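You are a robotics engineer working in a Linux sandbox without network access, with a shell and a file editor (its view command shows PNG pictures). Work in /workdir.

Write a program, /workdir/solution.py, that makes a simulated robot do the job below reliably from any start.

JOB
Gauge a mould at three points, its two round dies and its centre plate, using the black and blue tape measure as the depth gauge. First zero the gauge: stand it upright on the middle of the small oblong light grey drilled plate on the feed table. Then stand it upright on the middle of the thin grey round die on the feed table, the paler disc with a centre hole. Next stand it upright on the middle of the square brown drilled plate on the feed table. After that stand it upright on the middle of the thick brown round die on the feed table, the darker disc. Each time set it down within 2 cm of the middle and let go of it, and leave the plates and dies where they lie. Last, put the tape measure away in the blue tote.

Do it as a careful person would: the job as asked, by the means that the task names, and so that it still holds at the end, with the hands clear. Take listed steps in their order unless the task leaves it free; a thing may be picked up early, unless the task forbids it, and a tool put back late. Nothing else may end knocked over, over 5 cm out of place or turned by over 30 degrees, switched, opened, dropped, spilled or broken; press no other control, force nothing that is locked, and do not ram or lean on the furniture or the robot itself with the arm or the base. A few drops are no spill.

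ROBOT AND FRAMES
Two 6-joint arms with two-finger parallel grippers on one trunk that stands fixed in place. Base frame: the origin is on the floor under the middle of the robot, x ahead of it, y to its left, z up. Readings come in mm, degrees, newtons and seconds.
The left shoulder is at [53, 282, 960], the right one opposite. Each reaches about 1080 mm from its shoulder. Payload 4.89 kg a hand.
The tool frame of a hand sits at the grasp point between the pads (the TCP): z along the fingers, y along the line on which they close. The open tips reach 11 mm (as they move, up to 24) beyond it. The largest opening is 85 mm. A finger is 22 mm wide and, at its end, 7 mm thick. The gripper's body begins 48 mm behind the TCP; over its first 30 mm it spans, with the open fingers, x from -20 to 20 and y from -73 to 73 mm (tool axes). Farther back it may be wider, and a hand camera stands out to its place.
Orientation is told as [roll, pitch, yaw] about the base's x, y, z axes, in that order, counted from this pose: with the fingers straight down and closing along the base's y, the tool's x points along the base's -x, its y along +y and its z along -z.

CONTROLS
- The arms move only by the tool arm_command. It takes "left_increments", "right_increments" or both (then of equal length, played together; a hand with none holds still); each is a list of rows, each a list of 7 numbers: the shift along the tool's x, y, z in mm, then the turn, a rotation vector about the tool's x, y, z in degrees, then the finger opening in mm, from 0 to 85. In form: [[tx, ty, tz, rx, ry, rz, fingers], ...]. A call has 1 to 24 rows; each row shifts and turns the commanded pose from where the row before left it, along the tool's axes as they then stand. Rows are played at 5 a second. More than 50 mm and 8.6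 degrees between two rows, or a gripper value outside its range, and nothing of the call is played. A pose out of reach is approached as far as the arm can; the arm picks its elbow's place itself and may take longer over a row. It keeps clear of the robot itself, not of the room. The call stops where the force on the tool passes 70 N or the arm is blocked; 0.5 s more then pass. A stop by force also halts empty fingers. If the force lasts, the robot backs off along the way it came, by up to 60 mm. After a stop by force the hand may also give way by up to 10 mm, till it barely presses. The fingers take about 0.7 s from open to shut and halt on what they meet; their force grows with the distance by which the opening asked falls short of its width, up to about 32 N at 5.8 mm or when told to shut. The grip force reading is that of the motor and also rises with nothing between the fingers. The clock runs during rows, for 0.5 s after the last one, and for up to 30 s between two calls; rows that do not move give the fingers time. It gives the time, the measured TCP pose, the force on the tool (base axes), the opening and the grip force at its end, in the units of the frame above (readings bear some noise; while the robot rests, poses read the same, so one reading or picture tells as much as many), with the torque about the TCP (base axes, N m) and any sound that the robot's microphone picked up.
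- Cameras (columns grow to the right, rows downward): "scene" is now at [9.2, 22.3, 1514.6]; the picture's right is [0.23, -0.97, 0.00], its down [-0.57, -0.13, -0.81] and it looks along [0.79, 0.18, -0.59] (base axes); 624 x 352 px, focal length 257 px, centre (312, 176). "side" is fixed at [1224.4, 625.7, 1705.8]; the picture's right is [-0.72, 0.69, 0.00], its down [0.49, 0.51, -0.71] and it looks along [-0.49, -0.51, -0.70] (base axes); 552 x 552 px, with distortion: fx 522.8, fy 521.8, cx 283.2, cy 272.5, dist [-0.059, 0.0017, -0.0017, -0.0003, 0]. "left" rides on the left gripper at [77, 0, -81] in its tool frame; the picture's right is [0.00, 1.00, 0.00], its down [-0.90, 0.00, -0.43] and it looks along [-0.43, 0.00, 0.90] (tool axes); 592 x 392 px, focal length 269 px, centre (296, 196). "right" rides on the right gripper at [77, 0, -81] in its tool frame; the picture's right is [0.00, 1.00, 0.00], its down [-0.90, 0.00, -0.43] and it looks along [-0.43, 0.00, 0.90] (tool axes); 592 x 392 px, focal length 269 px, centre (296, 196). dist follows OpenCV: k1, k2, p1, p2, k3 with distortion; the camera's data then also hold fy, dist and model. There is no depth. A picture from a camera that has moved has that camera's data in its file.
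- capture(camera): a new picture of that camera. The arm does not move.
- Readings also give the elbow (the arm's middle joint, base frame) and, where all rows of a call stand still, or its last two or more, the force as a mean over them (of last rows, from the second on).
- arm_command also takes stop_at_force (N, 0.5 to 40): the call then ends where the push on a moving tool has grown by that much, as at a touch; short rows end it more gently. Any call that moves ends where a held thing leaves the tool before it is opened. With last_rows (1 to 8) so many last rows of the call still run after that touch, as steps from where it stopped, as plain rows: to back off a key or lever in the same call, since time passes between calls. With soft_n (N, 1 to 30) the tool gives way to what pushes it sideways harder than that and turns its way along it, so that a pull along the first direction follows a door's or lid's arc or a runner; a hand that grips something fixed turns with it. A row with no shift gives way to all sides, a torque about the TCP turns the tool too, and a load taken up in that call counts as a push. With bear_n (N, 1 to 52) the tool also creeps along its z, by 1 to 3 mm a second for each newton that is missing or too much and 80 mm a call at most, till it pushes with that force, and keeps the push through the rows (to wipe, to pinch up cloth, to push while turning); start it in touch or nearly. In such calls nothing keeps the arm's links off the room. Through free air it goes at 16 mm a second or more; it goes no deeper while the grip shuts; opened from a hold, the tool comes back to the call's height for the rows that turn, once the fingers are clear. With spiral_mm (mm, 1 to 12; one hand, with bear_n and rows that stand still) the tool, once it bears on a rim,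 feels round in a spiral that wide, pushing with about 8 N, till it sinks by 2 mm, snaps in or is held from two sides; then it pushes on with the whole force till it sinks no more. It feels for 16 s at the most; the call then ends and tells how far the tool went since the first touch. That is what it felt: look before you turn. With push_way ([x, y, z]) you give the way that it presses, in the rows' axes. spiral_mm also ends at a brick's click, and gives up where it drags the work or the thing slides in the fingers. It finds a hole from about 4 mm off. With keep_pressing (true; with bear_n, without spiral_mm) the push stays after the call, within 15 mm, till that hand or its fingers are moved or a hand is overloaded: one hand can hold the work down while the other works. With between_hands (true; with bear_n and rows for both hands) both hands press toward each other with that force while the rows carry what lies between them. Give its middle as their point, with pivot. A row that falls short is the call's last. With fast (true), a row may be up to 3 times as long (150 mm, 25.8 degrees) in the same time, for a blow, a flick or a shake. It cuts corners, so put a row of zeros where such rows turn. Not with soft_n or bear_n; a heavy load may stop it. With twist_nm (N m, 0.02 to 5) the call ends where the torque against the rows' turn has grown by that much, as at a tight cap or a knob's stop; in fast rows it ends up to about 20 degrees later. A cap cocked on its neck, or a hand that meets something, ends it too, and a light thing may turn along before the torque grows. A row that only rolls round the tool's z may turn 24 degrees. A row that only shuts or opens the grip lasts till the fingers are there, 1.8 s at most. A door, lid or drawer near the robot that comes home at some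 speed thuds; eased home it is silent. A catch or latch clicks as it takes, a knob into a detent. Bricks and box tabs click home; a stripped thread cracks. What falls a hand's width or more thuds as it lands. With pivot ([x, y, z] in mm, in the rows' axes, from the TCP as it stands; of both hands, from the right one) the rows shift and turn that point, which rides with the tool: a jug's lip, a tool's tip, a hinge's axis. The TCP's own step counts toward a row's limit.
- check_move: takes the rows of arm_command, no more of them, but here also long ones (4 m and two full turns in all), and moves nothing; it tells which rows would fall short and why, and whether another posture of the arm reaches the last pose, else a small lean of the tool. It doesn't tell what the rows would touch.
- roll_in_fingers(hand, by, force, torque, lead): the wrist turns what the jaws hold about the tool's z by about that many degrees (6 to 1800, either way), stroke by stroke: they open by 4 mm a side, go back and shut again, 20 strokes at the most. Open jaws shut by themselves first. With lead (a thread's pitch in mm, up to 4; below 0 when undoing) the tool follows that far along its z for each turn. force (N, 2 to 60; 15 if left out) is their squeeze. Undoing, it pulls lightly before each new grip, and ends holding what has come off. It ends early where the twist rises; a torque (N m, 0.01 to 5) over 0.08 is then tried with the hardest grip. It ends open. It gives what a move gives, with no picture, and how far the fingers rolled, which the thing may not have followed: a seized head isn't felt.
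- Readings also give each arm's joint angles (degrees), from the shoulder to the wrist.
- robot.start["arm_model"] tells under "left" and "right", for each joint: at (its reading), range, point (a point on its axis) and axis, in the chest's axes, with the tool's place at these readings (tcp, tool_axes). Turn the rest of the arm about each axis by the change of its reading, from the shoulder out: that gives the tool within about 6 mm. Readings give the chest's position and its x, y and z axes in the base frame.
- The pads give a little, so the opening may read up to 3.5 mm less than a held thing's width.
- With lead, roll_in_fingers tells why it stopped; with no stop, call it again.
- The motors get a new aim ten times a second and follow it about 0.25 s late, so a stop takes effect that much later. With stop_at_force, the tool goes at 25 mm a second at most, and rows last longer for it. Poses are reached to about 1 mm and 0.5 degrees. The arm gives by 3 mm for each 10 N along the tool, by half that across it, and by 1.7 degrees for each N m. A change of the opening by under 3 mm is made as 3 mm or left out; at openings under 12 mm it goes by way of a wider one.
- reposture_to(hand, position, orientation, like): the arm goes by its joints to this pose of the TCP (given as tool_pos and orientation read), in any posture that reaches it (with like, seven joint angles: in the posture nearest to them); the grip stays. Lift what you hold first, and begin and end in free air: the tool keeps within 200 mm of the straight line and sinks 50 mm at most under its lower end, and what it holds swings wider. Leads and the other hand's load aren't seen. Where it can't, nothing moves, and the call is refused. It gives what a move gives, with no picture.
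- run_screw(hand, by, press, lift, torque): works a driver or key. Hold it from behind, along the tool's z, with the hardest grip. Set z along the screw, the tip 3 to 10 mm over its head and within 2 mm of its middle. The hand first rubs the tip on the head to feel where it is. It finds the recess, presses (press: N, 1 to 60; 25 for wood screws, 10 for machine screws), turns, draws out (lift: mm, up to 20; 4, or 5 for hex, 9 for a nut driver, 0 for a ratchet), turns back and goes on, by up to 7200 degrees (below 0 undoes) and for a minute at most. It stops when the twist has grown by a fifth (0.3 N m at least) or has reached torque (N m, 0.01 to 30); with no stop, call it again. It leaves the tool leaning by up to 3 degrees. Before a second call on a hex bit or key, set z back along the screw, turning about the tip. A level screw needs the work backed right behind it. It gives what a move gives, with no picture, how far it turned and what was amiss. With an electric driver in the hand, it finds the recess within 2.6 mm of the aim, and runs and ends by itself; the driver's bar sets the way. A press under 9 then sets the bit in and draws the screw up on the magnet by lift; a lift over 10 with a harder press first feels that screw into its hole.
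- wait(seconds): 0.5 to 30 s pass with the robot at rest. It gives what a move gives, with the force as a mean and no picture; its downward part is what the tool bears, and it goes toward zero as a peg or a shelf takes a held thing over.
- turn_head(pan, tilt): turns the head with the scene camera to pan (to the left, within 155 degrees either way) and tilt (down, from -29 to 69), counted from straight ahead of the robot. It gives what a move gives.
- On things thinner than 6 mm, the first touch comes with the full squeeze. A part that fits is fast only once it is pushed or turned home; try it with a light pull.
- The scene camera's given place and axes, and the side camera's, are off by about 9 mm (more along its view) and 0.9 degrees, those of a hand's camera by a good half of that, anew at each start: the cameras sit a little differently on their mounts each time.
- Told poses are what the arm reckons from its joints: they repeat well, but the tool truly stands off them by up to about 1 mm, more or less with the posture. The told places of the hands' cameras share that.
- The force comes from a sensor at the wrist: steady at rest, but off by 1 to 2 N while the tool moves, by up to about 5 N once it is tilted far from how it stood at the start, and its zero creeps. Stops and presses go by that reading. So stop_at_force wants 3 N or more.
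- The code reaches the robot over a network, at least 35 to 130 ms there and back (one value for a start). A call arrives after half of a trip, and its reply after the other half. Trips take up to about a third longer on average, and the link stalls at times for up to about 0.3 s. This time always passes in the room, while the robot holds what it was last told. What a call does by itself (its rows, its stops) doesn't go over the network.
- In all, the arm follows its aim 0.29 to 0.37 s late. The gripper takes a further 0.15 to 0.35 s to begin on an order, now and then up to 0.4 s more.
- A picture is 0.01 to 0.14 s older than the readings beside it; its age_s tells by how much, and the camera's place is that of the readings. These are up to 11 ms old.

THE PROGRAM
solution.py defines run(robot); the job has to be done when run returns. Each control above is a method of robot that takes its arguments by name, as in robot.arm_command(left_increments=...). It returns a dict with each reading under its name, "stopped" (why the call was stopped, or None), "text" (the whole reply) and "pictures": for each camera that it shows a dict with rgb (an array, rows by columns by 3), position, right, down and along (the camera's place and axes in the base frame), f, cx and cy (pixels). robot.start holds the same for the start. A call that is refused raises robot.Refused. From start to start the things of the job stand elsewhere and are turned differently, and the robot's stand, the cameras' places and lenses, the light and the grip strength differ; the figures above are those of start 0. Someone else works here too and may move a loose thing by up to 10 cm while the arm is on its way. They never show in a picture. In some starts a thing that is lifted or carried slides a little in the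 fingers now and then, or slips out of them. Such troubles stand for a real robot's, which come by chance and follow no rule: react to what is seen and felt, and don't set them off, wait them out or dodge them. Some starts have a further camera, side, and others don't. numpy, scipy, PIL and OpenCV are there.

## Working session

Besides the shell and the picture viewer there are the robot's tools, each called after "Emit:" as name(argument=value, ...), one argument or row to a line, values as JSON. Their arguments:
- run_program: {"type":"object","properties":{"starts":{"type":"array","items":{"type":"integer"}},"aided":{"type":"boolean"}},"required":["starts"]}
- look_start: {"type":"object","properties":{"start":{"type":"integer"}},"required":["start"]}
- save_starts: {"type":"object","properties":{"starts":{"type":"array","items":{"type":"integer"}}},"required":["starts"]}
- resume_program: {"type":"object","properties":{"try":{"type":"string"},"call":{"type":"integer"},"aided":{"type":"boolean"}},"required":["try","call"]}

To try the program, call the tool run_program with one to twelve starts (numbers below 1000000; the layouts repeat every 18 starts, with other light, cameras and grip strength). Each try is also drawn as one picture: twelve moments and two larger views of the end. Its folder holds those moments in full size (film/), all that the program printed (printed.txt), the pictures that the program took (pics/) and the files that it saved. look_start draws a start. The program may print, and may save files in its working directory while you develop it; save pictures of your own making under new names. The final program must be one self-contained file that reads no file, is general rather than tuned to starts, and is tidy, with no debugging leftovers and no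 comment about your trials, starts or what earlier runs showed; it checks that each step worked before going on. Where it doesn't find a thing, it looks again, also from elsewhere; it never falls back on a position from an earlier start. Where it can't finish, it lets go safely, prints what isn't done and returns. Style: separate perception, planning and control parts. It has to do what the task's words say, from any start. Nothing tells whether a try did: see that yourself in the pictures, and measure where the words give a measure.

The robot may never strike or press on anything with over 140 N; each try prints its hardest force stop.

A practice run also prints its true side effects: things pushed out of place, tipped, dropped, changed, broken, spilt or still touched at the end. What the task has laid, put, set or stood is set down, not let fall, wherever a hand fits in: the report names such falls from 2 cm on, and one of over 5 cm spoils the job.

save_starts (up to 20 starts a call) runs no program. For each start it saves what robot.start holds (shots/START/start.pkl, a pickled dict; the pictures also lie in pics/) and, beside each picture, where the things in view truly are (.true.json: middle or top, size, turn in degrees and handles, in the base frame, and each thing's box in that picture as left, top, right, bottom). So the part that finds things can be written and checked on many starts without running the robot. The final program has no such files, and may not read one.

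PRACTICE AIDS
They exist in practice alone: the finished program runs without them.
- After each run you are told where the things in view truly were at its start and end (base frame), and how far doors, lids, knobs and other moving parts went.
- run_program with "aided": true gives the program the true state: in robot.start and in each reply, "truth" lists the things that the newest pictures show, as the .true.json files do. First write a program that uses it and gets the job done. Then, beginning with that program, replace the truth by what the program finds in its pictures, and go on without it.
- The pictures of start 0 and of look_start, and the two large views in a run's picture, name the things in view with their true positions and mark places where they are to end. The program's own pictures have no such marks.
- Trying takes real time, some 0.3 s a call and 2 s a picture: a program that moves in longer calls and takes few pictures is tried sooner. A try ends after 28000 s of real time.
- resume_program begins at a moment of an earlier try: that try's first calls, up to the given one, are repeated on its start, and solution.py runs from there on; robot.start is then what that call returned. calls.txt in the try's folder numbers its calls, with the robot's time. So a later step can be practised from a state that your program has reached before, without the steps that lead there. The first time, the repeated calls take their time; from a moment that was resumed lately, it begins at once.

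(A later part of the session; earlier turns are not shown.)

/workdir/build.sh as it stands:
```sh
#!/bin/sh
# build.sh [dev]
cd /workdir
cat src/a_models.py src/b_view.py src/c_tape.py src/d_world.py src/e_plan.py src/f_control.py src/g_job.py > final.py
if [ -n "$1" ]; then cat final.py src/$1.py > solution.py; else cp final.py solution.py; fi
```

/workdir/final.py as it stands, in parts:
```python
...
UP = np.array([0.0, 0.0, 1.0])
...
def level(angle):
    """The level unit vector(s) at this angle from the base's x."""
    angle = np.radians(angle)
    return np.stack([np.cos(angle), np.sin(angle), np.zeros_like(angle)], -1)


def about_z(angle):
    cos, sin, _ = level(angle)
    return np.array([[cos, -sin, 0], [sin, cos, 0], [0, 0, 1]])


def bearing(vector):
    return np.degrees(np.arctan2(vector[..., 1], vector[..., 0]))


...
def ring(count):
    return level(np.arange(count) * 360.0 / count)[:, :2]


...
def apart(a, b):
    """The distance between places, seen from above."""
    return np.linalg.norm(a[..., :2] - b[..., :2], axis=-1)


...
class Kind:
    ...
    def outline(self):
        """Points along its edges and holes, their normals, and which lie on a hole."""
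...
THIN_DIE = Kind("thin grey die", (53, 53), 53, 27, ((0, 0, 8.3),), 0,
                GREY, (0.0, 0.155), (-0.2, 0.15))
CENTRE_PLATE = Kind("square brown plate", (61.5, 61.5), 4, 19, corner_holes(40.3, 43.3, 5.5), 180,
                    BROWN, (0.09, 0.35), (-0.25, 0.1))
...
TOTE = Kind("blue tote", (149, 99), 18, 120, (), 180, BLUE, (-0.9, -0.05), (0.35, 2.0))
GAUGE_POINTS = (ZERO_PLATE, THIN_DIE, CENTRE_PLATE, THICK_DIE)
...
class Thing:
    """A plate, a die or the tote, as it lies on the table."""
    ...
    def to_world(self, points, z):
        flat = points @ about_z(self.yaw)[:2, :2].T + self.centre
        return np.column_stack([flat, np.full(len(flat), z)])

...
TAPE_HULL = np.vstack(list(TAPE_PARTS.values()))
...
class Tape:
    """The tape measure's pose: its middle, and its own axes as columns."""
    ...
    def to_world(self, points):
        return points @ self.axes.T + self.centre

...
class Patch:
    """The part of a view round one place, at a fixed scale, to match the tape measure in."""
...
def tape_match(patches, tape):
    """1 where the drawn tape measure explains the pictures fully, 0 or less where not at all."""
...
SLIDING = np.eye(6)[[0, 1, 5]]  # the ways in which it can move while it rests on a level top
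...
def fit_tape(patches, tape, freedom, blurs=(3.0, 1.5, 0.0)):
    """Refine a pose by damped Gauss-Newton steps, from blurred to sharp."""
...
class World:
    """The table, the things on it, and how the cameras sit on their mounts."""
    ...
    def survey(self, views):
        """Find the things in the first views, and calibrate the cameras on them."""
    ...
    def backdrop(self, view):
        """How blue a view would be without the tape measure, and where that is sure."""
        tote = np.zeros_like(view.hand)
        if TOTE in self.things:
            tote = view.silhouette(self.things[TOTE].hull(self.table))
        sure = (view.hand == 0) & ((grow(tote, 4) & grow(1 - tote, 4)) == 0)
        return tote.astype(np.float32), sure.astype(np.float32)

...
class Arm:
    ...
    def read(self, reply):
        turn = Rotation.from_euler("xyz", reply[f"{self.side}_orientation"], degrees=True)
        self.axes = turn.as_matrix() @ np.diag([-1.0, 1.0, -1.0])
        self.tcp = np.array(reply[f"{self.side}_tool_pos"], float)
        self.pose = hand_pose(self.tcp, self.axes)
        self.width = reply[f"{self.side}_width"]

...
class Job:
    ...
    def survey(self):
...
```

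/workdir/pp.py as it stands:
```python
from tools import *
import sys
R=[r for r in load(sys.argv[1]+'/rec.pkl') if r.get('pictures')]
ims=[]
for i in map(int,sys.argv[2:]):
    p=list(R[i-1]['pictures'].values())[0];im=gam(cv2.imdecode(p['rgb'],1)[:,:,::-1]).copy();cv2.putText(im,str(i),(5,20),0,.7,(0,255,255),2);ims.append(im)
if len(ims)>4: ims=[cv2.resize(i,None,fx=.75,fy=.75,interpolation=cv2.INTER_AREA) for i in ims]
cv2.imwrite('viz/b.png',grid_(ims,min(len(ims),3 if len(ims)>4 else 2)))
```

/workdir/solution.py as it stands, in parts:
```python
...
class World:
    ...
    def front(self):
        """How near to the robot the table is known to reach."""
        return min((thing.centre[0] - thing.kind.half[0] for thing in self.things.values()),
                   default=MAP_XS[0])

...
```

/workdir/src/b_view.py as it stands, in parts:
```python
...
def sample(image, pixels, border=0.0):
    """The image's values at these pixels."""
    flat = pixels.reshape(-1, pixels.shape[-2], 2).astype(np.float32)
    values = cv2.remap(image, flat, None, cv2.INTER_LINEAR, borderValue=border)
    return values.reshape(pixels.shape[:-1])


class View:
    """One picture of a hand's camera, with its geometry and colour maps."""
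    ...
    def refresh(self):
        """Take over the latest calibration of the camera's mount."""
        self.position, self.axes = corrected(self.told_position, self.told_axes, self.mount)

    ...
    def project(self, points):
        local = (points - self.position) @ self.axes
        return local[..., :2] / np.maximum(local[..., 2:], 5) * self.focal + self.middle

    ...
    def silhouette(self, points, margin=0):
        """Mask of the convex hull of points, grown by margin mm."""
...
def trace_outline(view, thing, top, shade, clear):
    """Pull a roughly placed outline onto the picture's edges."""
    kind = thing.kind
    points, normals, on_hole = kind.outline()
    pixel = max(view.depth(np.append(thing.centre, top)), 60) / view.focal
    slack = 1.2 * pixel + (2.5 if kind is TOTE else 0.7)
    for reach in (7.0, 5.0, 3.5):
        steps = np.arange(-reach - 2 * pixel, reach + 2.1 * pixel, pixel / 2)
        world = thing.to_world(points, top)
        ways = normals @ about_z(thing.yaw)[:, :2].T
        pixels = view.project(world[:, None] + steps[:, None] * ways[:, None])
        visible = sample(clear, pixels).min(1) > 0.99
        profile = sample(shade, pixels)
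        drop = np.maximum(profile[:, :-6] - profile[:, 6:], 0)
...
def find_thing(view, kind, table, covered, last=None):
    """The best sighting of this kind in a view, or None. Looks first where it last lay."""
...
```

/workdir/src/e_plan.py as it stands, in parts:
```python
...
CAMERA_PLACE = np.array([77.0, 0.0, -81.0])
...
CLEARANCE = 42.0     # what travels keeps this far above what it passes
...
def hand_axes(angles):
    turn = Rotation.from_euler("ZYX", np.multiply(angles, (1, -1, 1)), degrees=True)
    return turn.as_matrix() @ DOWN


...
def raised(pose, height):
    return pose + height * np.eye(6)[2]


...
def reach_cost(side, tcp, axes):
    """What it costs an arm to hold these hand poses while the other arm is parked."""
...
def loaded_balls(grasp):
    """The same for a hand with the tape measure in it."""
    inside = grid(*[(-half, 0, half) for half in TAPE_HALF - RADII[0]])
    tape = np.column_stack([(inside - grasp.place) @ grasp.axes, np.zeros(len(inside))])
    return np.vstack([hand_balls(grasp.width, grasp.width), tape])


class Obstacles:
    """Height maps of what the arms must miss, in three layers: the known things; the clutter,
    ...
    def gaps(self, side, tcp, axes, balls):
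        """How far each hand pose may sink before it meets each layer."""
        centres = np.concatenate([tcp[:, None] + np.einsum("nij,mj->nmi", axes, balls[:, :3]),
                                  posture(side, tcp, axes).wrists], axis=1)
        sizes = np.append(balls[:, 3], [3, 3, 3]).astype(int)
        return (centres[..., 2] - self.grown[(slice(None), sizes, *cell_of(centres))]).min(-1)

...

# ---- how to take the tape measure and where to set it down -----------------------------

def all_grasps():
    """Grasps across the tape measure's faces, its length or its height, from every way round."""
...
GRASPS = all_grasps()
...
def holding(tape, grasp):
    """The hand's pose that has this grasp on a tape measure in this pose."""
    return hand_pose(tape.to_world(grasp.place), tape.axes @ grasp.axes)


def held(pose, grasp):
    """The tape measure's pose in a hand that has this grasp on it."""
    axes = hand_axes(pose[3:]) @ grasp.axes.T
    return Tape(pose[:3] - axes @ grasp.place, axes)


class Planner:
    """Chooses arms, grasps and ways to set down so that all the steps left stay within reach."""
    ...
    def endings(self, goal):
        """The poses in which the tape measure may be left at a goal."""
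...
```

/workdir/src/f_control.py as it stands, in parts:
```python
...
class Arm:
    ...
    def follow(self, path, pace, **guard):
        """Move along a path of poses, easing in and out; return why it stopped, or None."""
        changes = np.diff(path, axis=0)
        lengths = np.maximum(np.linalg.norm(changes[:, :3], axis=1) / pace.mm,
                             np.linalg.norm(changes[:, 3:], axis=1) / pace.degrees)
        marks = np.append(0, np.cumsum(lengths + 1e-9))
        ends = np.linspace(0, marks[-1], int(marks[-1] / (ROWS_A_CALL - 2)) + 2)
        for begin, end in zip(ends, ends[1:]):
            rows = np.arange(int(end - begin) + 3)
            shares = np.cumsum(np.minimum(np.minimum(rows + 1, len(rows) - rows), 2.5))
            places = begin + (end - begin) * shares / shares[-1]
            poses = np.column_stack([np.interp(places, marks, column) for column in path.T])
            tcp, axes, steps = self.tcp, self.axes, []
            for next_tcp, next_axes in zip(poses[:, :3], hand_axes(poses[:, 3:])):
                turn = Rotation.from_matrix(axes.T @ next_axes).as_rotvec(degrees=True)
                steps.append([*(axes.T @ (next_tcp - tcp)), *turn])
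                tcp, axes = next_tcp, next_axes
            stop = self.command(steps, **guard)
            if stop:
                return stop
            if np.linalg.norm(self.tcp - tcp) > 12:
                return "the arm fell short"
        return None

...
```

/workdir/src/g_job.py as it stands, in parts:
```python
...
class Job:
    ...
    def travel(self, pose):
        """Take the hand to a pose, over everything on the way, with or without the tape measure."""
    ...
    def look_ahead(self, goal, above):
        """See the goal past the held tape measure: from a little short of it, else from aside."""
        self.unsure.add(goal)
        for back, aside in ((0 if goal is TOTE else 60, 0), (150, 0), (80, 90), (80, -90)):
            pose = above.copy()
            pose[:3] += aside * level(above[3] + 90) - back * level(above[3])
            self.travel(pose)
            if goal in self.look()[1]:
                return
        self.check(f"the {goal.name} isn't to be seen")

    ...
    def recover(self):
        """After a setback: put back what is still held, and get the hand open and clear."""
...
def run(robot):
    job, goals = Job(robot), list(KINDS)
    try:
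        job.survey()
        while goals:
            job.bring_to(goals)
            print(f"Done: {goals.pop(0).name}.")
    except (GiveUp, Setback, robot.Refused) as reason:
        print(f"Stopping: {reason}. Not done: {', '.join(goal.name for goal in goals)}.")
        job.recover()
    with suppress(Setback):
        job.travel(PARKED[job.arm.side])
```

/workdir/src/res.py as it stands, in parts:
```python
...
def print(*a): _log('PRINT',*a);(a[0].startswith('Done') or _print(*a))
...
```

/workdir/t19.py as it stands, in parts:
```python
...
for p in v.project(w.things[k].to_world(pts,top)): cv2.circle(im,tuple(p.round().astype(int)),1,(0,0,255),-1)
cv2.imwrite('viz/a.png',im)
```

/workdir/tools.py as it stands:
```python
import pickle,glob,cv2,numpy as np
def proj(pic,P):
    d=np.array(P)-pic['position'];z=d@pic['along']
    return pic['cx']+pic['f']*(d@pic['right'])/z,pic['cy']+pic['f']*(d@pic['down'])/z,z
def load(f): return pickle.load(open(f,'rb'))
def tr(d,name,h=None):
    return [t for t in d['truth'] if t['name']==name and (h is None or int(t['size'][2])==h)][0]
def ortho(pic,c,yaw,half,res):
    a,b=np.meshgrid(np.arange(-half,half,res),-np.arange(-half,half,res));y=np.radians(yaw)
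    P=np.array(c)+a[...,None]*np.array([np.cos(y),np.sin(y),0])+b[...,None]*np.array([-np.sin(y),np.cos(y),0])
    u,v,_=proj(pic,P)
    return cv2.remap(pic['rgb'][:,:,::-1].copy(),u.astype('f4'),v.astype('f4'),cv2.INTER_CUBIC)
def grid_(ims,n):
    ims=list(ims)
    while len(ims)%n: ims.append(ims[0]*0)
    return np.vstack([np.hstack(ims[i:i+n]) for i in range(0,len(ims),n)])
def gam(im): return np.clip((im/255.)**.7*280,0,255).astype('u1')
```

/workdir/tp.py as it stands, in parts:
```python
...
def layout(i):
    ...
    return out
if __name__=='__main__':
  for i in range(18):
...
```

```bash
cd /workdir && python - <<'E'
def sub(f,a,b):
    f='src/'+f;s=open(f).read();assert s.count(a)==1,(f,a,s.count(a));open(f,'w').write(s.replace(a,b))
sub('b_view.py','slack = 1.2 * pixel + (2.5 if kind is TOTE else 0.7)','slack = max(1.2 * pixel + (2.5 if kind is TOTE else 0.7), 2.0)')
sub('e_plan.py','''

# ---- how to take the tape measure and where to set it down''','''

# Lines of sight, in the tool frame, that pass a held tape measure: ahead of it and to its sides.
SIGHT_LINES = np.array([(-0.22, 0, 1), (0.1, 0, 1), (-0.2, 0.35, 1), (-0.2, -0.35, 1),
                        (-0.36, 0.62, 1), (-0.36, -0.62, 1)])


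def lookouts(side, now, above, target, obstacles, balls):
    """Poses beside the one above a target from which a loaded hand's camera sees the target.

    Those come first that lie on the way there and keep off the clutter.
    """
    axes = hand_axes(above[3:])
    eye, rays = above[:3] + axes @ CAMERA_PLACE, SIGHT_LINES @ axes.T
    poses = np.tile(above, (len(rays), 1))
    poses[:, :2] += (target - eye - rays * (target - eye)[2] / np.minimum(rays[:, 2:], -0.4))[:, :2]
    tcp, axes = poses[:, :3], hand_axes(poses[:, 3:])
    crowding = np.maximum(CLEARANCE - obstacles.gaps(side, tcp, axes, balls)[-1], 0)
    cost = (apart(now, poses) + 1.5 * apart(poses, above) + 4 * crowding
            + 20 * reach_cost(side, tcp, axes))
    return list(poses[np.argsort(cost)])


# ---- how to take the tape measure and where to set it down''')
sub('g_job.py','''        """See the goal past the held tape measure: from a little short of it, else from aside."""
        self.unsure.add(goal)
        for back, aside in ((0 if goal is TOTE else 60, 0), (150, 0), (80, 90), (80, -90)):
            pose = above.copy()
            pose[:3] += aside * level(above[3] + 90) - back * level(above[3])
            self.travel(pose)
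''','''        """See where the goal lies now, past the tape measure in the hand."""
        arm, world = self.arm, self.world
        self.unsure.add(goal)
        target = np.append(world.things[goal].centre, world.table + goal.height)
        poses = lookouts(arm.side, arm.pose, above, target, Obstacles(world),
                         loaded_balls(self.grasp))
        for pose in ([above] * (goal is TOTE) + poses)[:4]:
            self.travel(pose)
''')
E
./build.sh dev; cat > t21.py <<'E'
from tp import *
import warnings;warnings.simplefilter('ignore')
CAM=np.array([[0,1,0],[-.9,0,-.43],[-.43,0,.9]]).T
def share(w,k,pose,g):
    A=hand_axes(pose[3:]);C=A@CAM
    v=View(dict(position=pose[:3]+A@CAMERA_PLACE,right=C[:,0],down=C[:,1],along=C[:,2],f=269,cx=296,cy=196,rgb=np.full((392,592,3),60)),'right',np.zeros(6),pose[:3],A,g.width)
    clear=((v.hand==0)&(v.silhouette(held(pose,g).to_world(TAPE_HULL),2)==0)).astype('f4')
    p,n,h=k.outline();t=w.things[k];W=t.to_world(p,780+k.height);N=n@about_z(t.yaw)[:,:2].T
    return (sample(clear,v.project(W[:,None]+np.linspace(-5,5,5)[:,None]*N[:,None])).min(1)>.99).mean()
w,tape=layout(12);P=Planner(w,[])
for k in (THIN_DIE,CENTRE_PLATE):
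  e=P.endings(k)[0]
  for wd in (32,72):
    for g in GRASPS:
        q=holding(e,g)
        if g.width!=wd or g.cost not in(0,12) or abs(q[5])>1 or round(q[4]) not in (-40,-20,0,20,40,60) or not -1<q[3]<100: continue
        above=raised(q,CLEARANCE);target=np.append(w.things[k].centre,780+k.height)
        poses=lookouts('right',above,above,target,P.obstacles,loaded_balls(g))
        loc=[(p[:3]-above[:3])@about_z(above[3]) for p in poses]
        print(k.name[:6],wd,'lean %3.0f'%q[4],*['(%4.0f,%4.0f) %.2f'%(l[0],l[1],share(w,k,p,g)) for l,p in sorted(zip(loc,poses),key=lambda x:x[0][1].round()) if l[1]>-1])
E
python t21.py
```

```text
thin g 32 lean -40 ( -52,   0) 0.61 (   5,   0) 0.79 (   1,  51) 0.88 (  44, 107) 1.00
thin g 32 lean -20 ( -69,   0) 0.61 ( -19,   0) 0.79 ( -23,  52) 0.82 (   7,  99) 1.00
thin g 32 lean  -0 ( -41,   0) 0.80 ( -93,   0) 0.64 ( -45,  57) 0.89 ( -19, 100) 1.00
thin g 32 lean  20 ( -67,   0) 0.80 (-131,   0) 0.66 ( -71,  64) 0.95 ( -43, 107) 1.00
thin g 32 lean  40 (-103,   0) 0.82 (-199,   0) 0.75 (-108,  75) 1.00 ( -74, 119) 1.00
thin g 32 lean  60 (-167,   0) 0.91 (-374,   0) 1.00 (-175,  96) 1.00 (-120, 142) 1.00
thin g 72 lean  60 (-166,  -0) 1.00 (-375,   0) 1.00 (-174,  97) 1.00 (-119, 143) 1.00
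thin g 72 lean  40 (-103,  -0) 0.91 (-200,  -0) 0.75 (-107,  76) 1.00 ( -73, 120) 1.00
thin g 72 lean  20 ( -67,  -0) 0.88 (-131,  -0) 0.66 ( -70,  65) 1.00 ( -42, 108) 0.88
thin g 72 lean  -0 ( -41,  -0) 0.80 ( -93,  -0) 0.64 ( -44,  58) 0.91 ( -18, 102) 0.82
thin g 72 lean -20 ( -18,  -0) 0.77 ( -69,  -0) 0.61 ( -22,  53) 0.89 (   8, 101) 0.89
thin g 72 lean -40 (   6,   0) 0.86 ( -52,  -0) 0.61 (   2,  52) 0.93 (  46, 110) 0.89
square 32 lean -40 ( -52,   0) 0.52 (   5,   0) 0.81 (   1,  51) 0.61 (  44, 107) 0.83
square 32 lean -20 ( -69,   0) 0.46 ( -19,   0) 0.67 ( -23,  52) 0.62 (   7,  99) 0.80
square 32 lean  -0 ( -41,   0) 0.62 ( -93,   0) 0.54 ( -45,  57) 0.62 ( -19, 100) 0.83
square 32 lean  20 (-131,   0) 0.56 ( -67,   0) 0.79 ( -71,  64) 0.81 ( -43, 107) 0.86
square 32 lean  40 (-199,   0) 0.60 (-103,   0) 0.83 (-108,  75) 0.93 ( -74, 119) 0.94
square 32 lean  60 (-167,   0) 0.90 (-374,   0) 1.00 (-175,  96) 1.00 (-120, 142) 1.00
square 72 lean  60 (-166,  -0) 0.92 (-375,   0) 1.00 (-174,  97) 1.00 (-119, 143) 0.98
square 72 lean  40 (-103,  -0) 0.84 (-200,  -0) 0.60 (-107,  76) 0.97 ( -73, 120) 0.85
square 72 lean  20 ( -67,  -0) 0.83 (-131,  -0) 0.56 ( -70,  65) 0.93 ( -42, 108) 0.77
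square 72 lean  -0 ( -41,  -0) 0.76 ( -93,  -0) 0.54 ( -44,  58) 0.69 ( -18, 102) 0.75
square 72 lean -20 ( -18,  -0) 0.47 ( -69,  -0) 0.54 ( -22,  53) 0.69 (   8, 101) 0.70
square 72 lean -40 ( -52,  -0) 0.54 (   6,   0) 0.79 (   2,  52) 0.71 (  46, 110) 0.72
```

```bash
cd /workdir && python - <<'E'
def sub(f,a,b):
    f='src/'+f;s=open(f).read();assert s.count(a)==1,(f,a,s.count(a));open(f,'w').write(s.replace(a,b))
sub('e_plan.py','''np.array([(-0.22, 0, 1), (0.1, 0, 1), (-0.2, 0.35, 1), (-0.2, -0.35, 1),
''','''np.array([(-0.22, 0, 1), (-0.2, 0.35, 1), (-0.2, -0.35, 1),
''')
sub('g_job.py','for pose in ([above] * (goal is TOTE) + poses)[:4]:','for pose in [above] * (goal is TOTE) + poses:')
E
./build.sh dev; awk 'length>100' final.py
```

```text
(no output)
```

Emit:
run_program(
  starts=[30,37,43,51],
  aided=true,
)

```text
start 30: the program ran to its end; ended at 229 s after 104 calls; force stops 0; side effects: none; picture: runs/015_start30/film.png
truly, at the start (base frame, mm): tape measure middle [780.0, -90.0, 813.0], turned -90.0 degrees; drilled plate middle [732.0, -259.0, 789.0], turned -157.0 degrees; round die middle [905.0, -286.0, 794.0], turned -83.0 degrees; drilled plate middle [890.0, -140.0, 789.0], turned -90.0 degrees; round die middle [890.0, 0.0, 800.0], turned -90.0 degrees; dispatch tote middle [777.0, 231.0, 840.0], turned 97.0 degrees; emergency stop knob middle [885.0, -420.0, 869.0], slid to 0.0 (shut 0.0, open 8.0); start button middle [870.0, -485.0, 852.0], slid to -0.0 (shut 0.0, open 5.0)
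truly, at the end (base frame, mm): tape measure middle [799.0, 232.0, 817.0], turned -30.0 degrees; drilled plate middle [732.0, -259.0, 789.0], turned -157.0 degrees; round die middle [905.0, -286.0, 794.0], turned -83.0 degrees; drilled plate middle [890.0, -140.0, 789.0], turned -90.0 degrees; round die middle [890.0, 0.0, 800.0], turned -90.0 degrees; dispatch tote middle [777.0, 231.0, 840.0], turned 97.0 degrees
truly, parts that move: emergency stop knob slides from 0 (shut) to 8 (open) mm: 0 at the start, 0 to 0 on the way, 0 at the end; start button slides from 0 (shut) to 5 (open) mm: -0 at the start, -0 to -0 on the way, -0 at the end; bench scale tare button slides from 0 (shut) to 2 (open) mm: -0 at the start, -0 to -0 on the way, -0 at the end; stop button slides from 0 (shut) to 5 (open) mm: -0 at the start, -0 to -0 on the way, -0 at the end; mode selector turns from 0 (shut) to 60 (open) degrees: 0 at the start, 0 to 0 on the way, 0 at the end
end 229.1 s 29 pictures; steps done 5

start 37: the program ran to its end; ended at 229 s after 104 calls; force stops 0; side effects: none; picture: runs/015_start37/film.png
truly, at the start (base frame, mm): tape measure middle [847.0, 47.0, 813.0], turned -90.0 degrees; drilled plate middle [697.0, -107.0, 789.0], turned -120.0 degrees; round die middle [890.0, -230.0, 794.0], turned -90.0 degrees; drilled plate middle [918.0, -89.0, 789.0], turned -12.0 degrees; round die middle [907.0, 156.0, 800.0], turned 109.0 degrees; dispatch tote middle [696.0, 364.0, 840.0], turned -91.0 degrees
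truly, at the end (base frame, mm): tape measure middle [719.0, 366.0, 817.0], turned -135.0 degrees; drilled plate middle [697.0, -107.0, 789.0], turned -120.0 degrees; round die middle [890.0, -230.0, 794.0], turned -90.0 degrees; drilled plate middle [918.0, -89.0, 789.0], turned -12.0 degrees; round die middle [907.0, 156.0, 800.0], turned 109.0 degrees; dispatch tote middle [696.0, 364.0, 840.0], turned -91.0 degrees
truly, parts that move: emergency stop knob slides from 0 (shut) to 8 (open) mm: 0 at the start, 0 to 0 on the way, 0 at the end; start button slides from 0 (shut) to 5 (open) mm: -0 at the start, -0 to -0 on the way, -0 at the end; stop button slides from 0 (shut) to 5 (open) mm: -0 at the start, -0 to -0 on the way, -0 at the end; bench scale tare button slides from 0 (shut) to 2 (open) mm: -0 at the start, -0 to -0 on the way, -0 at the end; mode selector turns from 0 (shut) to 60 (open) degrees: 0 at the start, 0 to 0 on the way, 0 at the end; counter reset button slides from 0 (shut) to 5 (open) mm: -0 at the start, -0 to -0 on the way, -0 at the end
end 228.5 s 29 pictures; steps done 5

start 43: the program ran to its end; ended at 223 s after 100 calls; force stops 0; side effects: none; picture: runs/015_start43/film.png
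truly, at the start (base frame, mm): tape measure middle [684.0, 15.0, 813.0], turned -90.0 degrees; drilled plate middle [669.0, -135.0, 789.0], turned -54.0 degrees; round die middle [888.0, -215.0, 795.0], turned -44.0 degrees; drilled plate middle [890.0, -40.0, 789.0], turned -90.0 degrees; round die middle [946.0, 114.0, 800.0], turned 27.0 degrees; dispatch tote middle [745.0, 367.0, 840.0], turned -1.0 degrees
truly, at the end (base frame, mm): tape measure middle [747.0, 345.0, 817.0], turned -45.0 degrees; drilled plate middle [669.0, -135.0, 789.0], turned -54.0 degrees; round die middle [888.0, -215.0, 795.0], turned -44.0 degrees; drilled plate middle [890.0, -40.0, 789.0], turned -90.0 degrees; round die middle [946.0, 114.0, 800.0], turned 27.0 degrees; dispatch tote middle [745.0, 367.0, 840.0], turned -1.0 degrees
truly, parts that move: emergency stop knob slides from 0 (shut) to 8 (open) mm: 0 at the start, 0 to 0 on the way, 0 at the end; start button slides from 0 (shut) to 5 (open) mm: -0 at the start, -0 to -0 on the way, -0 at the end; stop button slides from 0 (shut) to 5 (open) mm: -0 at the start, -0 to -0 on the way, -0 at the end; mode selector turns from 0 (shut) to 60 (open) degrees: 0 at the start, 0 to 0 on the way, 0 at the end; counter reset button slides from 0 (shut) to 5 (open) mm: -0 at the start, -0 to -0 on the way, -0 at the end; bench scale tare button slides from 0 (shut) to 2 (open) mm: -0 at the start, -0 to -0 on the way, -0 at the end
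end 222.6 s 29 pictures; steps done 5

start 51: the program ran to its end; ended at 242 s after 107 calls; force stops 0; side effects: none; picture: runs/015_start51/film.png
truly, at the start (base frame, mm): tape measure middle [729.0, 68.0, 813.0], turned -90.0 degrees; drilled plate middle [730.0, -110.0, 789.0], turned -90.0 degrees; round die middle [747.0, -239.0, 794.0], turned 92.0 degrees; drilled plate middle [952.0, -85.0, 789.0], turned -121.0 degrees; round die middle [926.0, 95.0, 800.0], turned 96.0 degrees; dispatch tote middle [739.0, 382.0, 840.0], turned 90.0 degrees
truly, at the end (base frame, mm): tape measure middle [764.0, 381.0, 817.0], turned -135.0 degrees; drilled plate middle [730.0, -110.0, 789.0], turned -90.0 degrees; round die middle [747.0, -239.0, 794.0], turned 91.0 degrees; drilled plate middle [952.0, -85.0, 789.0], turned -121.0 degrees; round die middle [926.0, 95.0, 800.0], turned 96.0 degrees; dispatch tote middle [739.0, 382.0, 840.0], turned 90.0 degrees
truly, parts that move: emergency stop knob slides from 0 (shut) to 8 (open) mm: 0 at the start, 0 to 0 on the way, 0 at the end; start button slides from 0 (shut) to 5 (open) mm: -0 at the start, -0 to -0 on the way, -0 at the end; stop button slides from 0 (shut) to 5 (open) mm: -0 at the start, -0 to -0 on the way, -0 at the end; mode selector turns from 0 (shut) to 60 (open) degrees: 0 at the start, 0 to 0 on the way, 0 at the end; bench scale tare button slides from 0 (shut) to 2 (open) mm: -0 at the start, -0 to -0 on the way, -0 at the end; counter reset button slides from 0 (shut) to 5 (open) mm: -0 at the start, -0 to -0 on the way, -0 at the end
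end 242.0 s 29 pictures; steps done 5
```

```bash
cd /workdir && for r in 30 37 43 51; do echo $r $(grep is_at runs/015_start$r/log.txt | awk '{print $(NF-3),$(NF-2)"/"$NF}' | tr '\n' ' '); grep "follow" runs/015_start$r/log.txt | cut -c1-150; done; python - <<'E'
from tools import *
for s in (30,37,43,51):
    R=load(f'/workdir/runs/015_start{s}/rec.pkl');last=None;o=[]
    for r in R[1:]:
        if r.get('pictures'):
            side=list(r['pictures'])[0];t=[t for t in r['truth'] if t['name']=='tape measure']
            if t and last[side+'_width']<40: o.append('%.0f/%d'%(last[side+'_tool_pos'][2]-t[0]['centre'][2],t[0]['tilt']))
        else:
            last=r
    F=max(np.linalg.norm(r[k+'_contact_force']) for r in R[1:] if not r.get('pictures') for k in('left','right'))
    print(s,'hang/tilt',*o,'maxF %.1f'%F)
E
python pp.py runs/015_start30 11 15 19 23 27 29
```

```text
30 True 1.0/1.4 True 3.6/2.0 True 1.2/1.0 True 1.1/0.0 True 22.6/22.0
 208.3 c95 p27     follow left 18 to [796.7, 234.1, 863.2, -29.9, 30.0, 0.0] top 979.5 err [-0.5, -0.6, -0.2] 31.9 None
37 True 1.0/1.0 True 3.1/2.2 True 0.3/0.0 True 1.2/1.0 True 20.9/23.1
 208.2 c95 p27     follow left 18 to [716.9, 363.5, 862.9, 44.9, 30.2, 0.0] top 979.4 err [-0.3, -0.1, -0.3] 32.0 None
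43 True 1.2/0.0 True 2.0/2.0 True 0.4/0.0 True 0.7/1.0 True 22.3/22.1
 204.4 c92 p27     follow left 18 to [745.3, 346.1, 862.2, -45.2, 30.3, 0.2] top 978.5 err [0.7, 0.0, -0.2] 32.0 None
51 True 1.5/1.4 True 2.3/1.0 True 0.4/1.4 True 1.2/3.2 True 22.0/25.0
 222.1 c98 p27     follow left 18 to [762.2, 379.7, 863.4, 45.4, 30.3, -0.6] top 980.5 err [1.7, -0.7, -0.2] 31.9 None
30 hang/tilt 4/0 4/0 4/0 4/1 3/0 3/0 3/0 3/0 4/0 maxF 3.9
37 hang/tilt 4/0 3/0 4/0 4/0 3/1 4/0 2/0 2/0 3/0 maxF 2.5
43 hang/tilt 4/0 3/0 4/0 3/0 1/2 1/2 2/0 1/0 2/0 maxF 3.8
51 hang/tilt 4/0 4/0 5/0 4/0 4/1 4/0 4/0 4/0 6/4 maxF 5.1
```

View /workdir/viz/b.png

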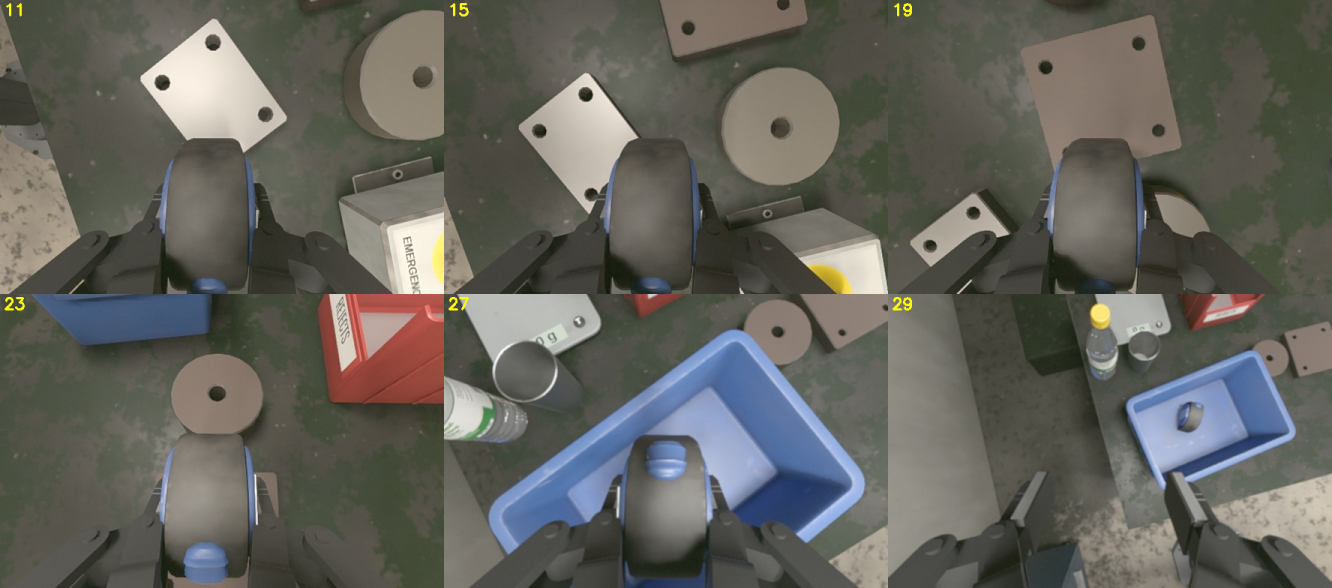

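```bash
cd /workdir && python - <<'E'
def sub(f,a,b):
    f='src/'+f;s=open(f).read();assert s.count(a)==1,(f,a,s.count(a));open(f,'w').write(s.replace(a,b))
sub('e_plan.py','def lookouts(side, now, above, target, obstacles, balls):','def lookouts(side, now, above, target, world, balls):')
sub('e_plan.py','Those come first that lie on the way there and keep off the clutter.',"Those come first that lie on the way there and keep off the clutter and the table's edge.")
sub('e_plan.py','''    crowding = np.maximum(CLEARANCE - obstacles.gaps(side, tcp, axes, balls)[-1], 0)
    cost = (apart(now, poses) + 1.5 * apart(poses, above) + 4 * crowding
''','''    crowding = np.maximum(CLEARANCE - Obstacles(world).gaps(side, tcp, axes, balls)[-1], 0)
    overhang = np.maximum(world.front() + 30 - tcp[:, 0], 0)
    cost = (apart(now, poses) + 1.5 * apart(poses, above) + 4 * (crowding + overhang)
''')
sub('g_job.py','''        poses = lookouts(arm.side, arm.pose, above, target, Obstacles(world),
                         loaded_balls(self.grasp))
''','''        poses = lookouts(arm.side, arm.pose, above, target, world, loaded_balls(self.grasp))
''')
sub('f_control.py','''        changes = np.diff(path, axis=0)
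        lengths = np.maximum(np.linalg.norm(changes[:, :3], axis=1) / pace.mm,
                             np.linalg.norm(changes[:, 3:], axis=1) / pace.degrees)
''','''        turns = Rotation.from_matrix(hand_axes(path[:, 3:]))
        lengths = np.maximum(np.linalg.norm(np.diff(path[:, :3], axis=0), axis=1) / pace.mm,
                             np.degrees((turns[:-1].inv() * turns[1:]).magnitude()) / pace.degrees)
''')
sub('g_job.py','''    except (GiveUp, Setback, robot.Refused) as reason:
        print(f"Stopping: {reason}. Not done: {', '.join(goal.name for goal in goals)}.")
        job.recover()
    with suppress(Setback):
''','''    except Exception as reason:  # whatever ends the job, the hand has to let go safely
        print(f"Stopping: {reason}. Not done: {', '.join(goal.name for goal in goals)}.")
        with suppress(robot.Refused):
            job.recover()
    with suppress(Setback, robot.Refused):
''')
E
./build.sh; awk 'length>100' solution.py; python -c "import solution"; grep -n -i "open(\|pickle\|truth\|start \|trial\|debug" solution.py; wc -l solution.py; md5sum solution.py
```

```text
463:    start = np.concatenate([*(mounts[side] for side in SIDES), [table], places])
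950:    """Poses from start to goal, or to above it: straight, but in reach and over what is in the way.
1534 solution.py
538b62496e4937cfd69ec49836bdce99  solution.py
```

Emit:
run_program(
  starts=[1008,2017,3026,4035,5044,6053],
)

```text
start 1008: the program ran to its end; ended at 239 s after 105 calls; force stops 0; side effects: none; picture: runs/016_start1008/film.png
truly, at the start (base frame, mm): tape measure middle [771.0, -66.0, 813.0], turned -90.0 degrees; drilled plate middle [697.0, -165.0, 789.0], turned 82.0 degrees; round die middle [951.0, -242.0, 794.0], turned -102.0 degrees; drilled plate middle [940.0, -90.0, 789.0], turned -90.0 degrees; round die middle [797.0, 106.0, 800.0], turned 124.0 degrees; dispatch tote middle [812.0, 374.0, 840.0], turned 64.0 degrees
truly, at the end (base frame, mm): tape measure middle [791.0, 386.0, 817.0], turned -60.0 degrees; drilled plate middle [697.0, -165.0, 789.0], turned 82.0 degrees; round die middle [951.0, -242.0, 794.0], turned -102.0 degrees; drilled plate middle [940.0, -90.0, 789.0], turned -90.0 degrees; round die middle [797.0, 106.0, 800.0], turned 124.0 degrees; dispatch tote middle [812.0, 374.0, 840.0], turned 64.0 degrees
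truly, parts that move: emergency stop knob slides from 0 (shut) to 8 (open) mm: 0 at the start, 0 to 0 on the way, 0 at the end; start button slides from 0 (shut) to 5 (open) mm: -0 at the start, -0 to -0 on the way, -0 at the end; stop button slides from 0 (shut) to 5 (open) mm: -0 at the start, -0 to -0 on the way, -0 at the end; mode selector turns from 0 (shut) to 60 (open) degrees: 0 at the start, 0 to 0 on the way, 0 at the end; bench scale tare button slides from 0 (shut) to 2 (open) mm: -0 at the start, -0 to -0 on the way, -0 at the end
Done: light grey plate.
Done: thin grey die.
Done: square brown plate.
Done: thick brown die.
Done: blue tote.

start 2017: the program ran to its end; ended at 222 s after 105 calls; force stops 0; side effects: none; picture: runs/016_start2017/film.png
truly, at the start (base frame, mm): tape measure middle [847.0, 47.0, 813.0], turned -90.0 degrees; drilled plate middle [697.0, -107.0, 789.0], turned -120.0 degrees; round die middle [890.0, -230.0, 794.0], turned -90.0 degrees; drilled plate middle [918.0, -89.0, 789.0], turned -12.0 degrees; round die middle [907.0, 156.0, 800.0], turned 109.0 degrees; dispatch tote middle [696.0, 364.0, 840.0], turned -91.0 degrees; emergency stop knob middle [885.0, -370.0, 869.0], slid to 0.0 (shut 0.0, open 8.0); start button middle [870.0, -435.0, 852.0], slid to -0.0 (shut 0.0, open 5.0)
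truly, at the end (base frame, mm): tape measure middle [720.0, 366.0, 817.0], turned -135.0 degrees; drilled plate middle [697.0, -107.0, 789.0], turned -120.0 degrees; round die middle [890.0, -230.0, 794.0], turned -90.0 degrees; drilled plate middle [918.0, -89.0, 789.0], turned -12.0 degrees; round die middle [907.0, 156.0, 800.0], turned 109.0 degrees; dispatch tote middle [696.0, 364.0, 840.0], turned -91.0 degrees
truly, parts that move: emergency stop knob slides from 0 (shut) to 8 (open) mm: 0 at the start, 0 to 0 on the way, 0 at the end; start button slides from 0 (shut) to 5 (open) mm: -0 at the start, -0 to -0 on the way, -0 at the end; bench scale tare button slides from 0 (shut) to 2 (open) mm: -0 at the start, -0 to -0 on the way, -0 at the end; stop button slides from 0 (shut) to 5 (open) mm: -0 at the start, -0 to -0 on the way, -0 at the end; mode selector turns from 0 (shut) to 60 (open) degrees: 0 at the start, 0 to 0 on the way, 0 at the end; counter reset button slides from 0 (shut) to 5 (open) mm: -0 at the start, -0 to -0 on the way, -0 at the end
Done: light grey plate.
Done: thin grey die.
Done: square brown plate.
Done: thick brown die.
Done: blue tote.

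start 3026: the program ran to its end; ended at 282 s after 125 calls; force stops 0; side effects: none; picture: runs/016_start3026/film.png
truly, at the start (base frame, mm): tape measure middle [733.0, -100.0, 813.0], turned -90.0 degrees; drilled plate middle [675.0, -254.0, 789.0], turned -133.0 degrees; round die middle [917.0, -275.0, 794.0], turned 95.0 degrees; drilled plate middle [840.0, -140.0, 789.0], turned -90.0 degrees; round die middle [777.0, 26.0, 800.0], turned -75.0 degrees; dispatch tote middle [688.0, 286.0, 840.0], turned 37.0 degrees
truly, at the end (base frame, mm): tape measure middle [703.0, 268.0, 817.0], turned -30.0 degrees; drilled plate middle [675.0, -254.0, 789.0], turned -133.0 degrees; round die middle [917.0, -275.0, 794.0], turned 95.0 degrees; drilled plate middle [840.0, -140.0, 789.0], turned -90.0 degrees; round die middle [777.0, 26.0, 800.0], turned -75.0 degrees; dispatch tote middle [688.0, 286.0, 840.0], turned 37.0 degrees
truly, parts that move: bench scale tare button slides from 0 (shut) to 2 (open) mm: -0 at the start, -0 to -0 on the way, -0 at the end; emergency stop knob slides from 0 (shut) to 8 (open) mm: 0 at the start, 0 to 0 on the way, 0 at the end; start button slides from 0 (shut) to 5 (open) mm: -0 at the start, -0 to -0 on the way, -0 at the end; stop button slides from 0 (shut) to 5 (open) mm: -0 at the start, -0 to -0 on the way, -0 at the end; mode selector turns from 0 (shut) to 60 (open) degrees: 0 at the start, 0 to 0 on the way, 0 at the end
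Done: light grey plate.
On the way to the thin grey die: the tape measure slipped out of the fingers.
Done: thin grey die.
Done: square brown plate.
Done: thick brown die.
Done: blue tote.

start 4035: the program ran to its end; ended at 236 s after 105 calls; force stops 0; side effects: none; picture: runs/016_start4035/film.png
truly, at the start (base frame, mm): tape measure middle [683.0, -43.0, 813.0], turned -90.0 degrees; drilled plate middle [634.0, -191.0, 789.0], turned -17.0 degrees; round die middle [799.0, -295.0, 794.0], turned 93.0 degrees; drilled plate middle [924.0, -142.0, 789.0], turned -11.0 degrees; round die middle [780.0, 29.0, 800.0], turned 9.0 degrees; dispatch tote middle [793.0, 273.0, 840.0], turned -80.0 degrees
truly, at the end (base frame, mm): tape measure middle [771.0, 269.0, 817.0], turned -135.0 degrees; drilled plate middle [634.0, -191.0, 789.0], turned -17.0 degrees; round die middle [799.0, -295.0, 794.0], turned 93.0 degrees; drilled plate middle [924.0, -142.0, 789.0], turned -11.0 degrees; round die middle [780.0, 29.0, 800.0], turned 9.0 degrees; dispatch tote middle [793.0, 273.0, 840.0], turned -80.0 degrees
truly, parts that move: bench scale tare button slides from 0 (shut) to 2 (open) mm: -0 at the start, -0 to -0 on the way, -0 at the end; emergency stop knob slides from 0 (shut) to 8 (open) mm: 0 at the start, 0 to 0 on the way, 0 at the end; start button slides from 0 (shut) to 5 (open) mm: -0 at the start, -0 to -0 on the way, -0 at the end; mode selector turns from 0 (shut) to 60 (open) degrees: 0 at the start, 0 to 0 on the way, 0 at the end
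Done: light grey plate.
Done: thin grey die.
Done: square brown plate.
Done: thick brown die.
Done: blue tote.

start 5044: the program ran to its end; ended at 242 s after 110 calls; force stops 0; side effects: none; picture: runs/016_start5044/film.png
truly, at the start (base frame, mm): tape measure middle [710.0, -121.0, 813.0], turned -90.0 degrees; drilled plate middle [632.0, -264.0, 789.0], turned 131.0 degrees; round die middle [906.0, -291.0, 794.0], turned 29.0 degrees; drilled plate middle [840.0, -140.0, 789.0], turned -90.0 degrees; round die middle [843.0, 36.0, 800.0], turned -74.0 degrees; dispatch tote middle [652.0, 297.0, 840.0], turned -58.0 degrees; emergency stop knob middle [835.0, -420.0, 869.0], slid to 0.0 (shut 0.0, open 8.0); start button middle [820.0, -485.0, 852.0], slid to -0.0 (shut 0.0, open 5.0); stop button middle [820.0, -535.0, 852.0], slid to -0.0 (shut 0.0, open 5.0)
truly, at the end (base frame, mm): tape measure middle [628.0, 334.0, 817.0], turned -15.0 degrees; drilled plate middle [632.0, -264.0, 789.0], turned 131.0 degrees; round die middle [906.0, -291.0, 794.0], turned 29.0 degrees; drilled plate middle [840.0, -140.0, 789.0], turned -90.0 degrees; round die middle [843.0, 36.0, 800.0], turned -74.0 degrees; dispatch tote middle [652.0, 297.0, 840.0], turned -58.0 degrees
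truly, parts that move: emergency stop knob slides from 0 (shut) to 8 (open) mm: 0 at the start, 0 to 0 on the way, 0 at the end; start button slides from 0 (shut) to 5 (open) mm: -0 at the start, -0 to -0 on the way, -0 at the end; stop button slides from 0 (shut) to 5 (open) mm: -0 at the start, -0 to -0 on the way, -0 at the end; bench scale tare button slides from 0 (shut) to 2 (open) mm: -0 at the start, -0 to -0 on the way, -0 at the end; mode selector turns from 0 (shut) to 60 (open) degrees: 0 at the start, 0 to 0 on the way, 0 at the end
Done: light grey plate.
Done: thin grey die.
Done: square brown plate.
Done: thick brown die.
Done: blue tote.

start 6053: the program ran to its end; ended at 332 s after 159 calls; force stops 0; side effects: none; picture: runs/016_start6053/film.png
truly, at the start (base frame, mm): tape measure middle [734.0, -64.0, 813.0], turned -90.0 degrees; drilled plate middle [603.0, -207.0, 789.0], turned 177.0 degrees; round die middle [856.0, -309.0, 794.0], turned -20.0 degrees; drilled plate middle [840.0, -140.0, 789.0], turned -90.0 degrees; round die middle [843.0, 19.0, 800.0], turned -114.0 degrees; dispatch tote middle [726.0, 208.0, 840.0], turned -178.0 degrees
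truly, at the end (base frame, mm): tape measure middle [728.0, 184.0, 817.0], turned -75.0 degrees; drilled plate middle [596.0, -209.0, 789.0], turned 178.0 degrees; round die middle [856.0, -309.0, 794.0], turned -20.0 degrees; drilled plate middle [840.0, -140.0, 789.0], turned -90.0 degrees; round die middle [843.0, 19.0, 800.0], turned -114.0 degrees; dispatch tote middle [726.0, 208.0, 840.0], turned -178.0 degrees
truly, parts that move: bench scale tare button slides from 0 (shut) to 2 (open) mm: -0 at the start, -0 to -0 on the way, -0 at the end; emergency stop knob slides from 0 (shut) to 8 (open) mm: 0 at the start, 0 to 0 on the way, 0 at the end; start button slides from 0 (shut) to 5 (open) mm: -0 at the start, -0 to -0 on the way, -0 at the end; stop button slides from 0 (shut) to 5 (open) mm: -0 at the start, -0 to -0 on the way, -0 at the end; mode selector turns from 0 (shut) to 60 (open) degrees: 0 at the start, 0 to 0 on the way, 0 at the end; counter reset button slides from 0 (shut) to 5 (open) mm: -0 at the start, -0 to -0 on the way, -0 at the end
Done: light grey plate.
Done: thin grey die.
Done: square brown plate.
Done: thick brown die.
Done: blue tote.
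```

```bash
cd /workdir && ls runs/016_start6053 runs/016_start6053/film | tr '\n' ' '; ls runs/016_start6053/pics | tr '\n' ' ' | cut -c1-900; echo; sed -n '28,40p' runs/016_start6053/calls.txt | cut -c1-200; cat runs/016_start6053/pics/$(ls runs/016_start6053/pics | grep json | sed -n 14p) | tr -d ' \n' | cut -c1-400
```

```text
runs/016_start6053: calls.txt film film.png pics printed.txt solution.py  runs/016_start6053/film: 00_0s.png 01_23s.png 02_56s.png 03_76s.png 04_93s.png 05_122s.png 06_148s.png 07_177s.png 08_211s.png 09_245s.png 10_292s.png 11_332s.png 000_left.json 000_left.png 000_right.json 000_right.png 000_scene.json 000_scene.png 000_side.json 000_side.png 003_left.json 003_left.png 006_left.json 006_left.png 008_left.json 008_left.png 014_right.json 014_right.png 016_right.json 016_right.png 019_right.json 019_right.png 022_right.json 022_right.png 025_right.json 025_right.png 027_right.json 027_right.png 031_right.json 031_right.png 040_right.json 040_right.png 042_right.json 042_right.png 049_right.json 049_right.png 053_right.json 053_right.png 055_right.json 055_right.png 058_right.json 058_right.png 060_right.json 060_right.png 063_right.json 063_right.png 070_right.json 070_right.png 072_right.json 072_right.png 079_right.json 079_right.png 084_right.json 084_right.png 092_right.json 092_right.png 094_right.json 094_right.png 101_right.json 101_right.png 104_right.json 104_right.png 111_right.json 111_right.png 113_right.j

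28 83.2 s arm_command
29 87.3 s arm_command
30 87.4 s capture
31 89.5 s arm_command
32 89.6 s capture
33 91.0 s arm_command
34 92.1 s arm_command
35 93.4 s arm_command
36 94.9 s arm_command
37 97.0 s arm_command
38 97.0 s capture
39 99.0 s arm_command
40 101.1 s arm_command
{"position":[732.0,-22.0,1036.1],"right":[0.9999,0.0139,0.0056],"down":[0.0133,-0.995,0.0983],"along":[0.0069,-0.0983,-0.9951],"f":268.9,"cx":296.0,"cy":196.0,"age_s":0.036}
```

```bash
cd /workdir && cat > vf.py <<'E'
"""Check set-downs of unaided runs from their saved pictures against the true places."""
from tp import *
from tools import grid_,gam
import re,warnings;warnings.simplefilter('ignore')
from multiprocessing import Pool
CAM=Rotation.from_matrix(np.array([[0,1,0],[-.9,0,-.43],[-.43,0,.9]]).T).as_matrix()
def one(run):
    run='runs/'+run;start=int(run.split('start')[1]);true,_=layout(start%18);w=World();vs=[]
    for f in sorted(glob.glob(run+'/pics/*.json')):
        n,side=f.split('/')[-1][:-5].split('_')
        if n=='000':continue
        p=json.load(open(f));p['rgb']=cv2.imread(f[:-4]+'png')[:,:,::-1]
        A=np.column_stack([p['right'],p['down'],p['along']])@CAM.T;tcp=np.array(p['position'])-A@CAMERA_PLACE
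        v=View(p,side,w.mounts[side],tcp,A,85 if len(vs)<6 else 66);v.rgb,v.n,v.tcp,v.A=p['rgb'],n,tcp,A;vs.append(v)
    w.survey(vs[:6]);[v.refresh() for v in vs];out=[];ims=[]
    for k in GAUGE_POINTS:
        best=None
        for v in vs[6:]:
            c=np.append(true.things[k].centre,w.table+k.height+33.5)
            if apart(v.tcp,c)>130 or not 60<v.tcp[2]-c[2]<100: continue
            under=np.append(v.tcp[:2],c[2]);P=[Patch(v,under,w.backdrop(v))];y=bearing(v.A[:,1])
            t=max((fit_tape(P,Tape(under,about_z(y+d)),SLIDING) for d in (90,-90,0,180)),key=lambda t:tape_match(P,t))
            if tape_match(P,t)>.8:
                s=find_thing(v,k,w.table,v.silhouette(t.to_world(TAPE_HULL),2),Thing(k,t.centre[:2],true.things[k].yaw))
                moved=s and apart(s.thing.centre,c)>12
                d=apart(t.centre,s.thing.centre if moved else c)
                if not best or (d<20 and best[0]>=20) or (best[0]>=20 and d<best[0]): best=(d,v,t,np.append(s.thing.centre,c[2]) if moved else c,moved)
        if not best: out.append(k.name.split()[0]+' ???');ims.append(np.zeros((150,200,3),'u1'));continue
        d,v,t,c,moved=best;out.append('%s p%s %.1f%s'%(k.name.split()[0],v.n,d,' (moved)'*bool(moved)))
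        im=gam(v.rgb[:,:,::-1]).copy()
        cv2.polylines(im,[v.project(c+np.column_stack([20*ring(24),np.full(24,33.5)])).round().astype('i4')],1,(0,255,0),1)
        u=v.project(c-33.5*UP);im=cv2.resize(cv2.getRectSubPix(im,(280,210),tuple(map(float,u))),(200,150),interpolation=cv2.INTER_AREA)
        cv2.putText(im,str(start),(2,12),0,.4,(0,255,255),1);ims.append(im)
    print(start,' | '.join(out),flush=True);return ims
if __name__=='__main__':
    ims=sum(Pool(2).map(one,sys.argv[1:],1),[]);cv2.imwrite('viz/a.png',grid_(ims,8))
E
OMP_NUM_THREADS=1 python vf.py $(cd runs; ls -d 016_*)
```

```text
1008 light p050 1.7 | thin p072 0.7 | square p091 0.7 | thick p109 1.5
2017 light p047 0.3 | thin p068 1.1 | square p088 0.7 | thick p105 0.2
4035 light p049 0.8 | thin p070 2.4 | square p091 0.2 | thick p109 2.0
3026 light p050 1.4 | thin p093 1.4 | square p112 1.7 | thick p130 1.8
5044 light p047 1.1 | thin p067 2.4 | square p087 0.6 | thick p108 1.0
6053 light p079 7.2 | thin p101 1.9 | square p148 1.0 | thick p166 1.1
```

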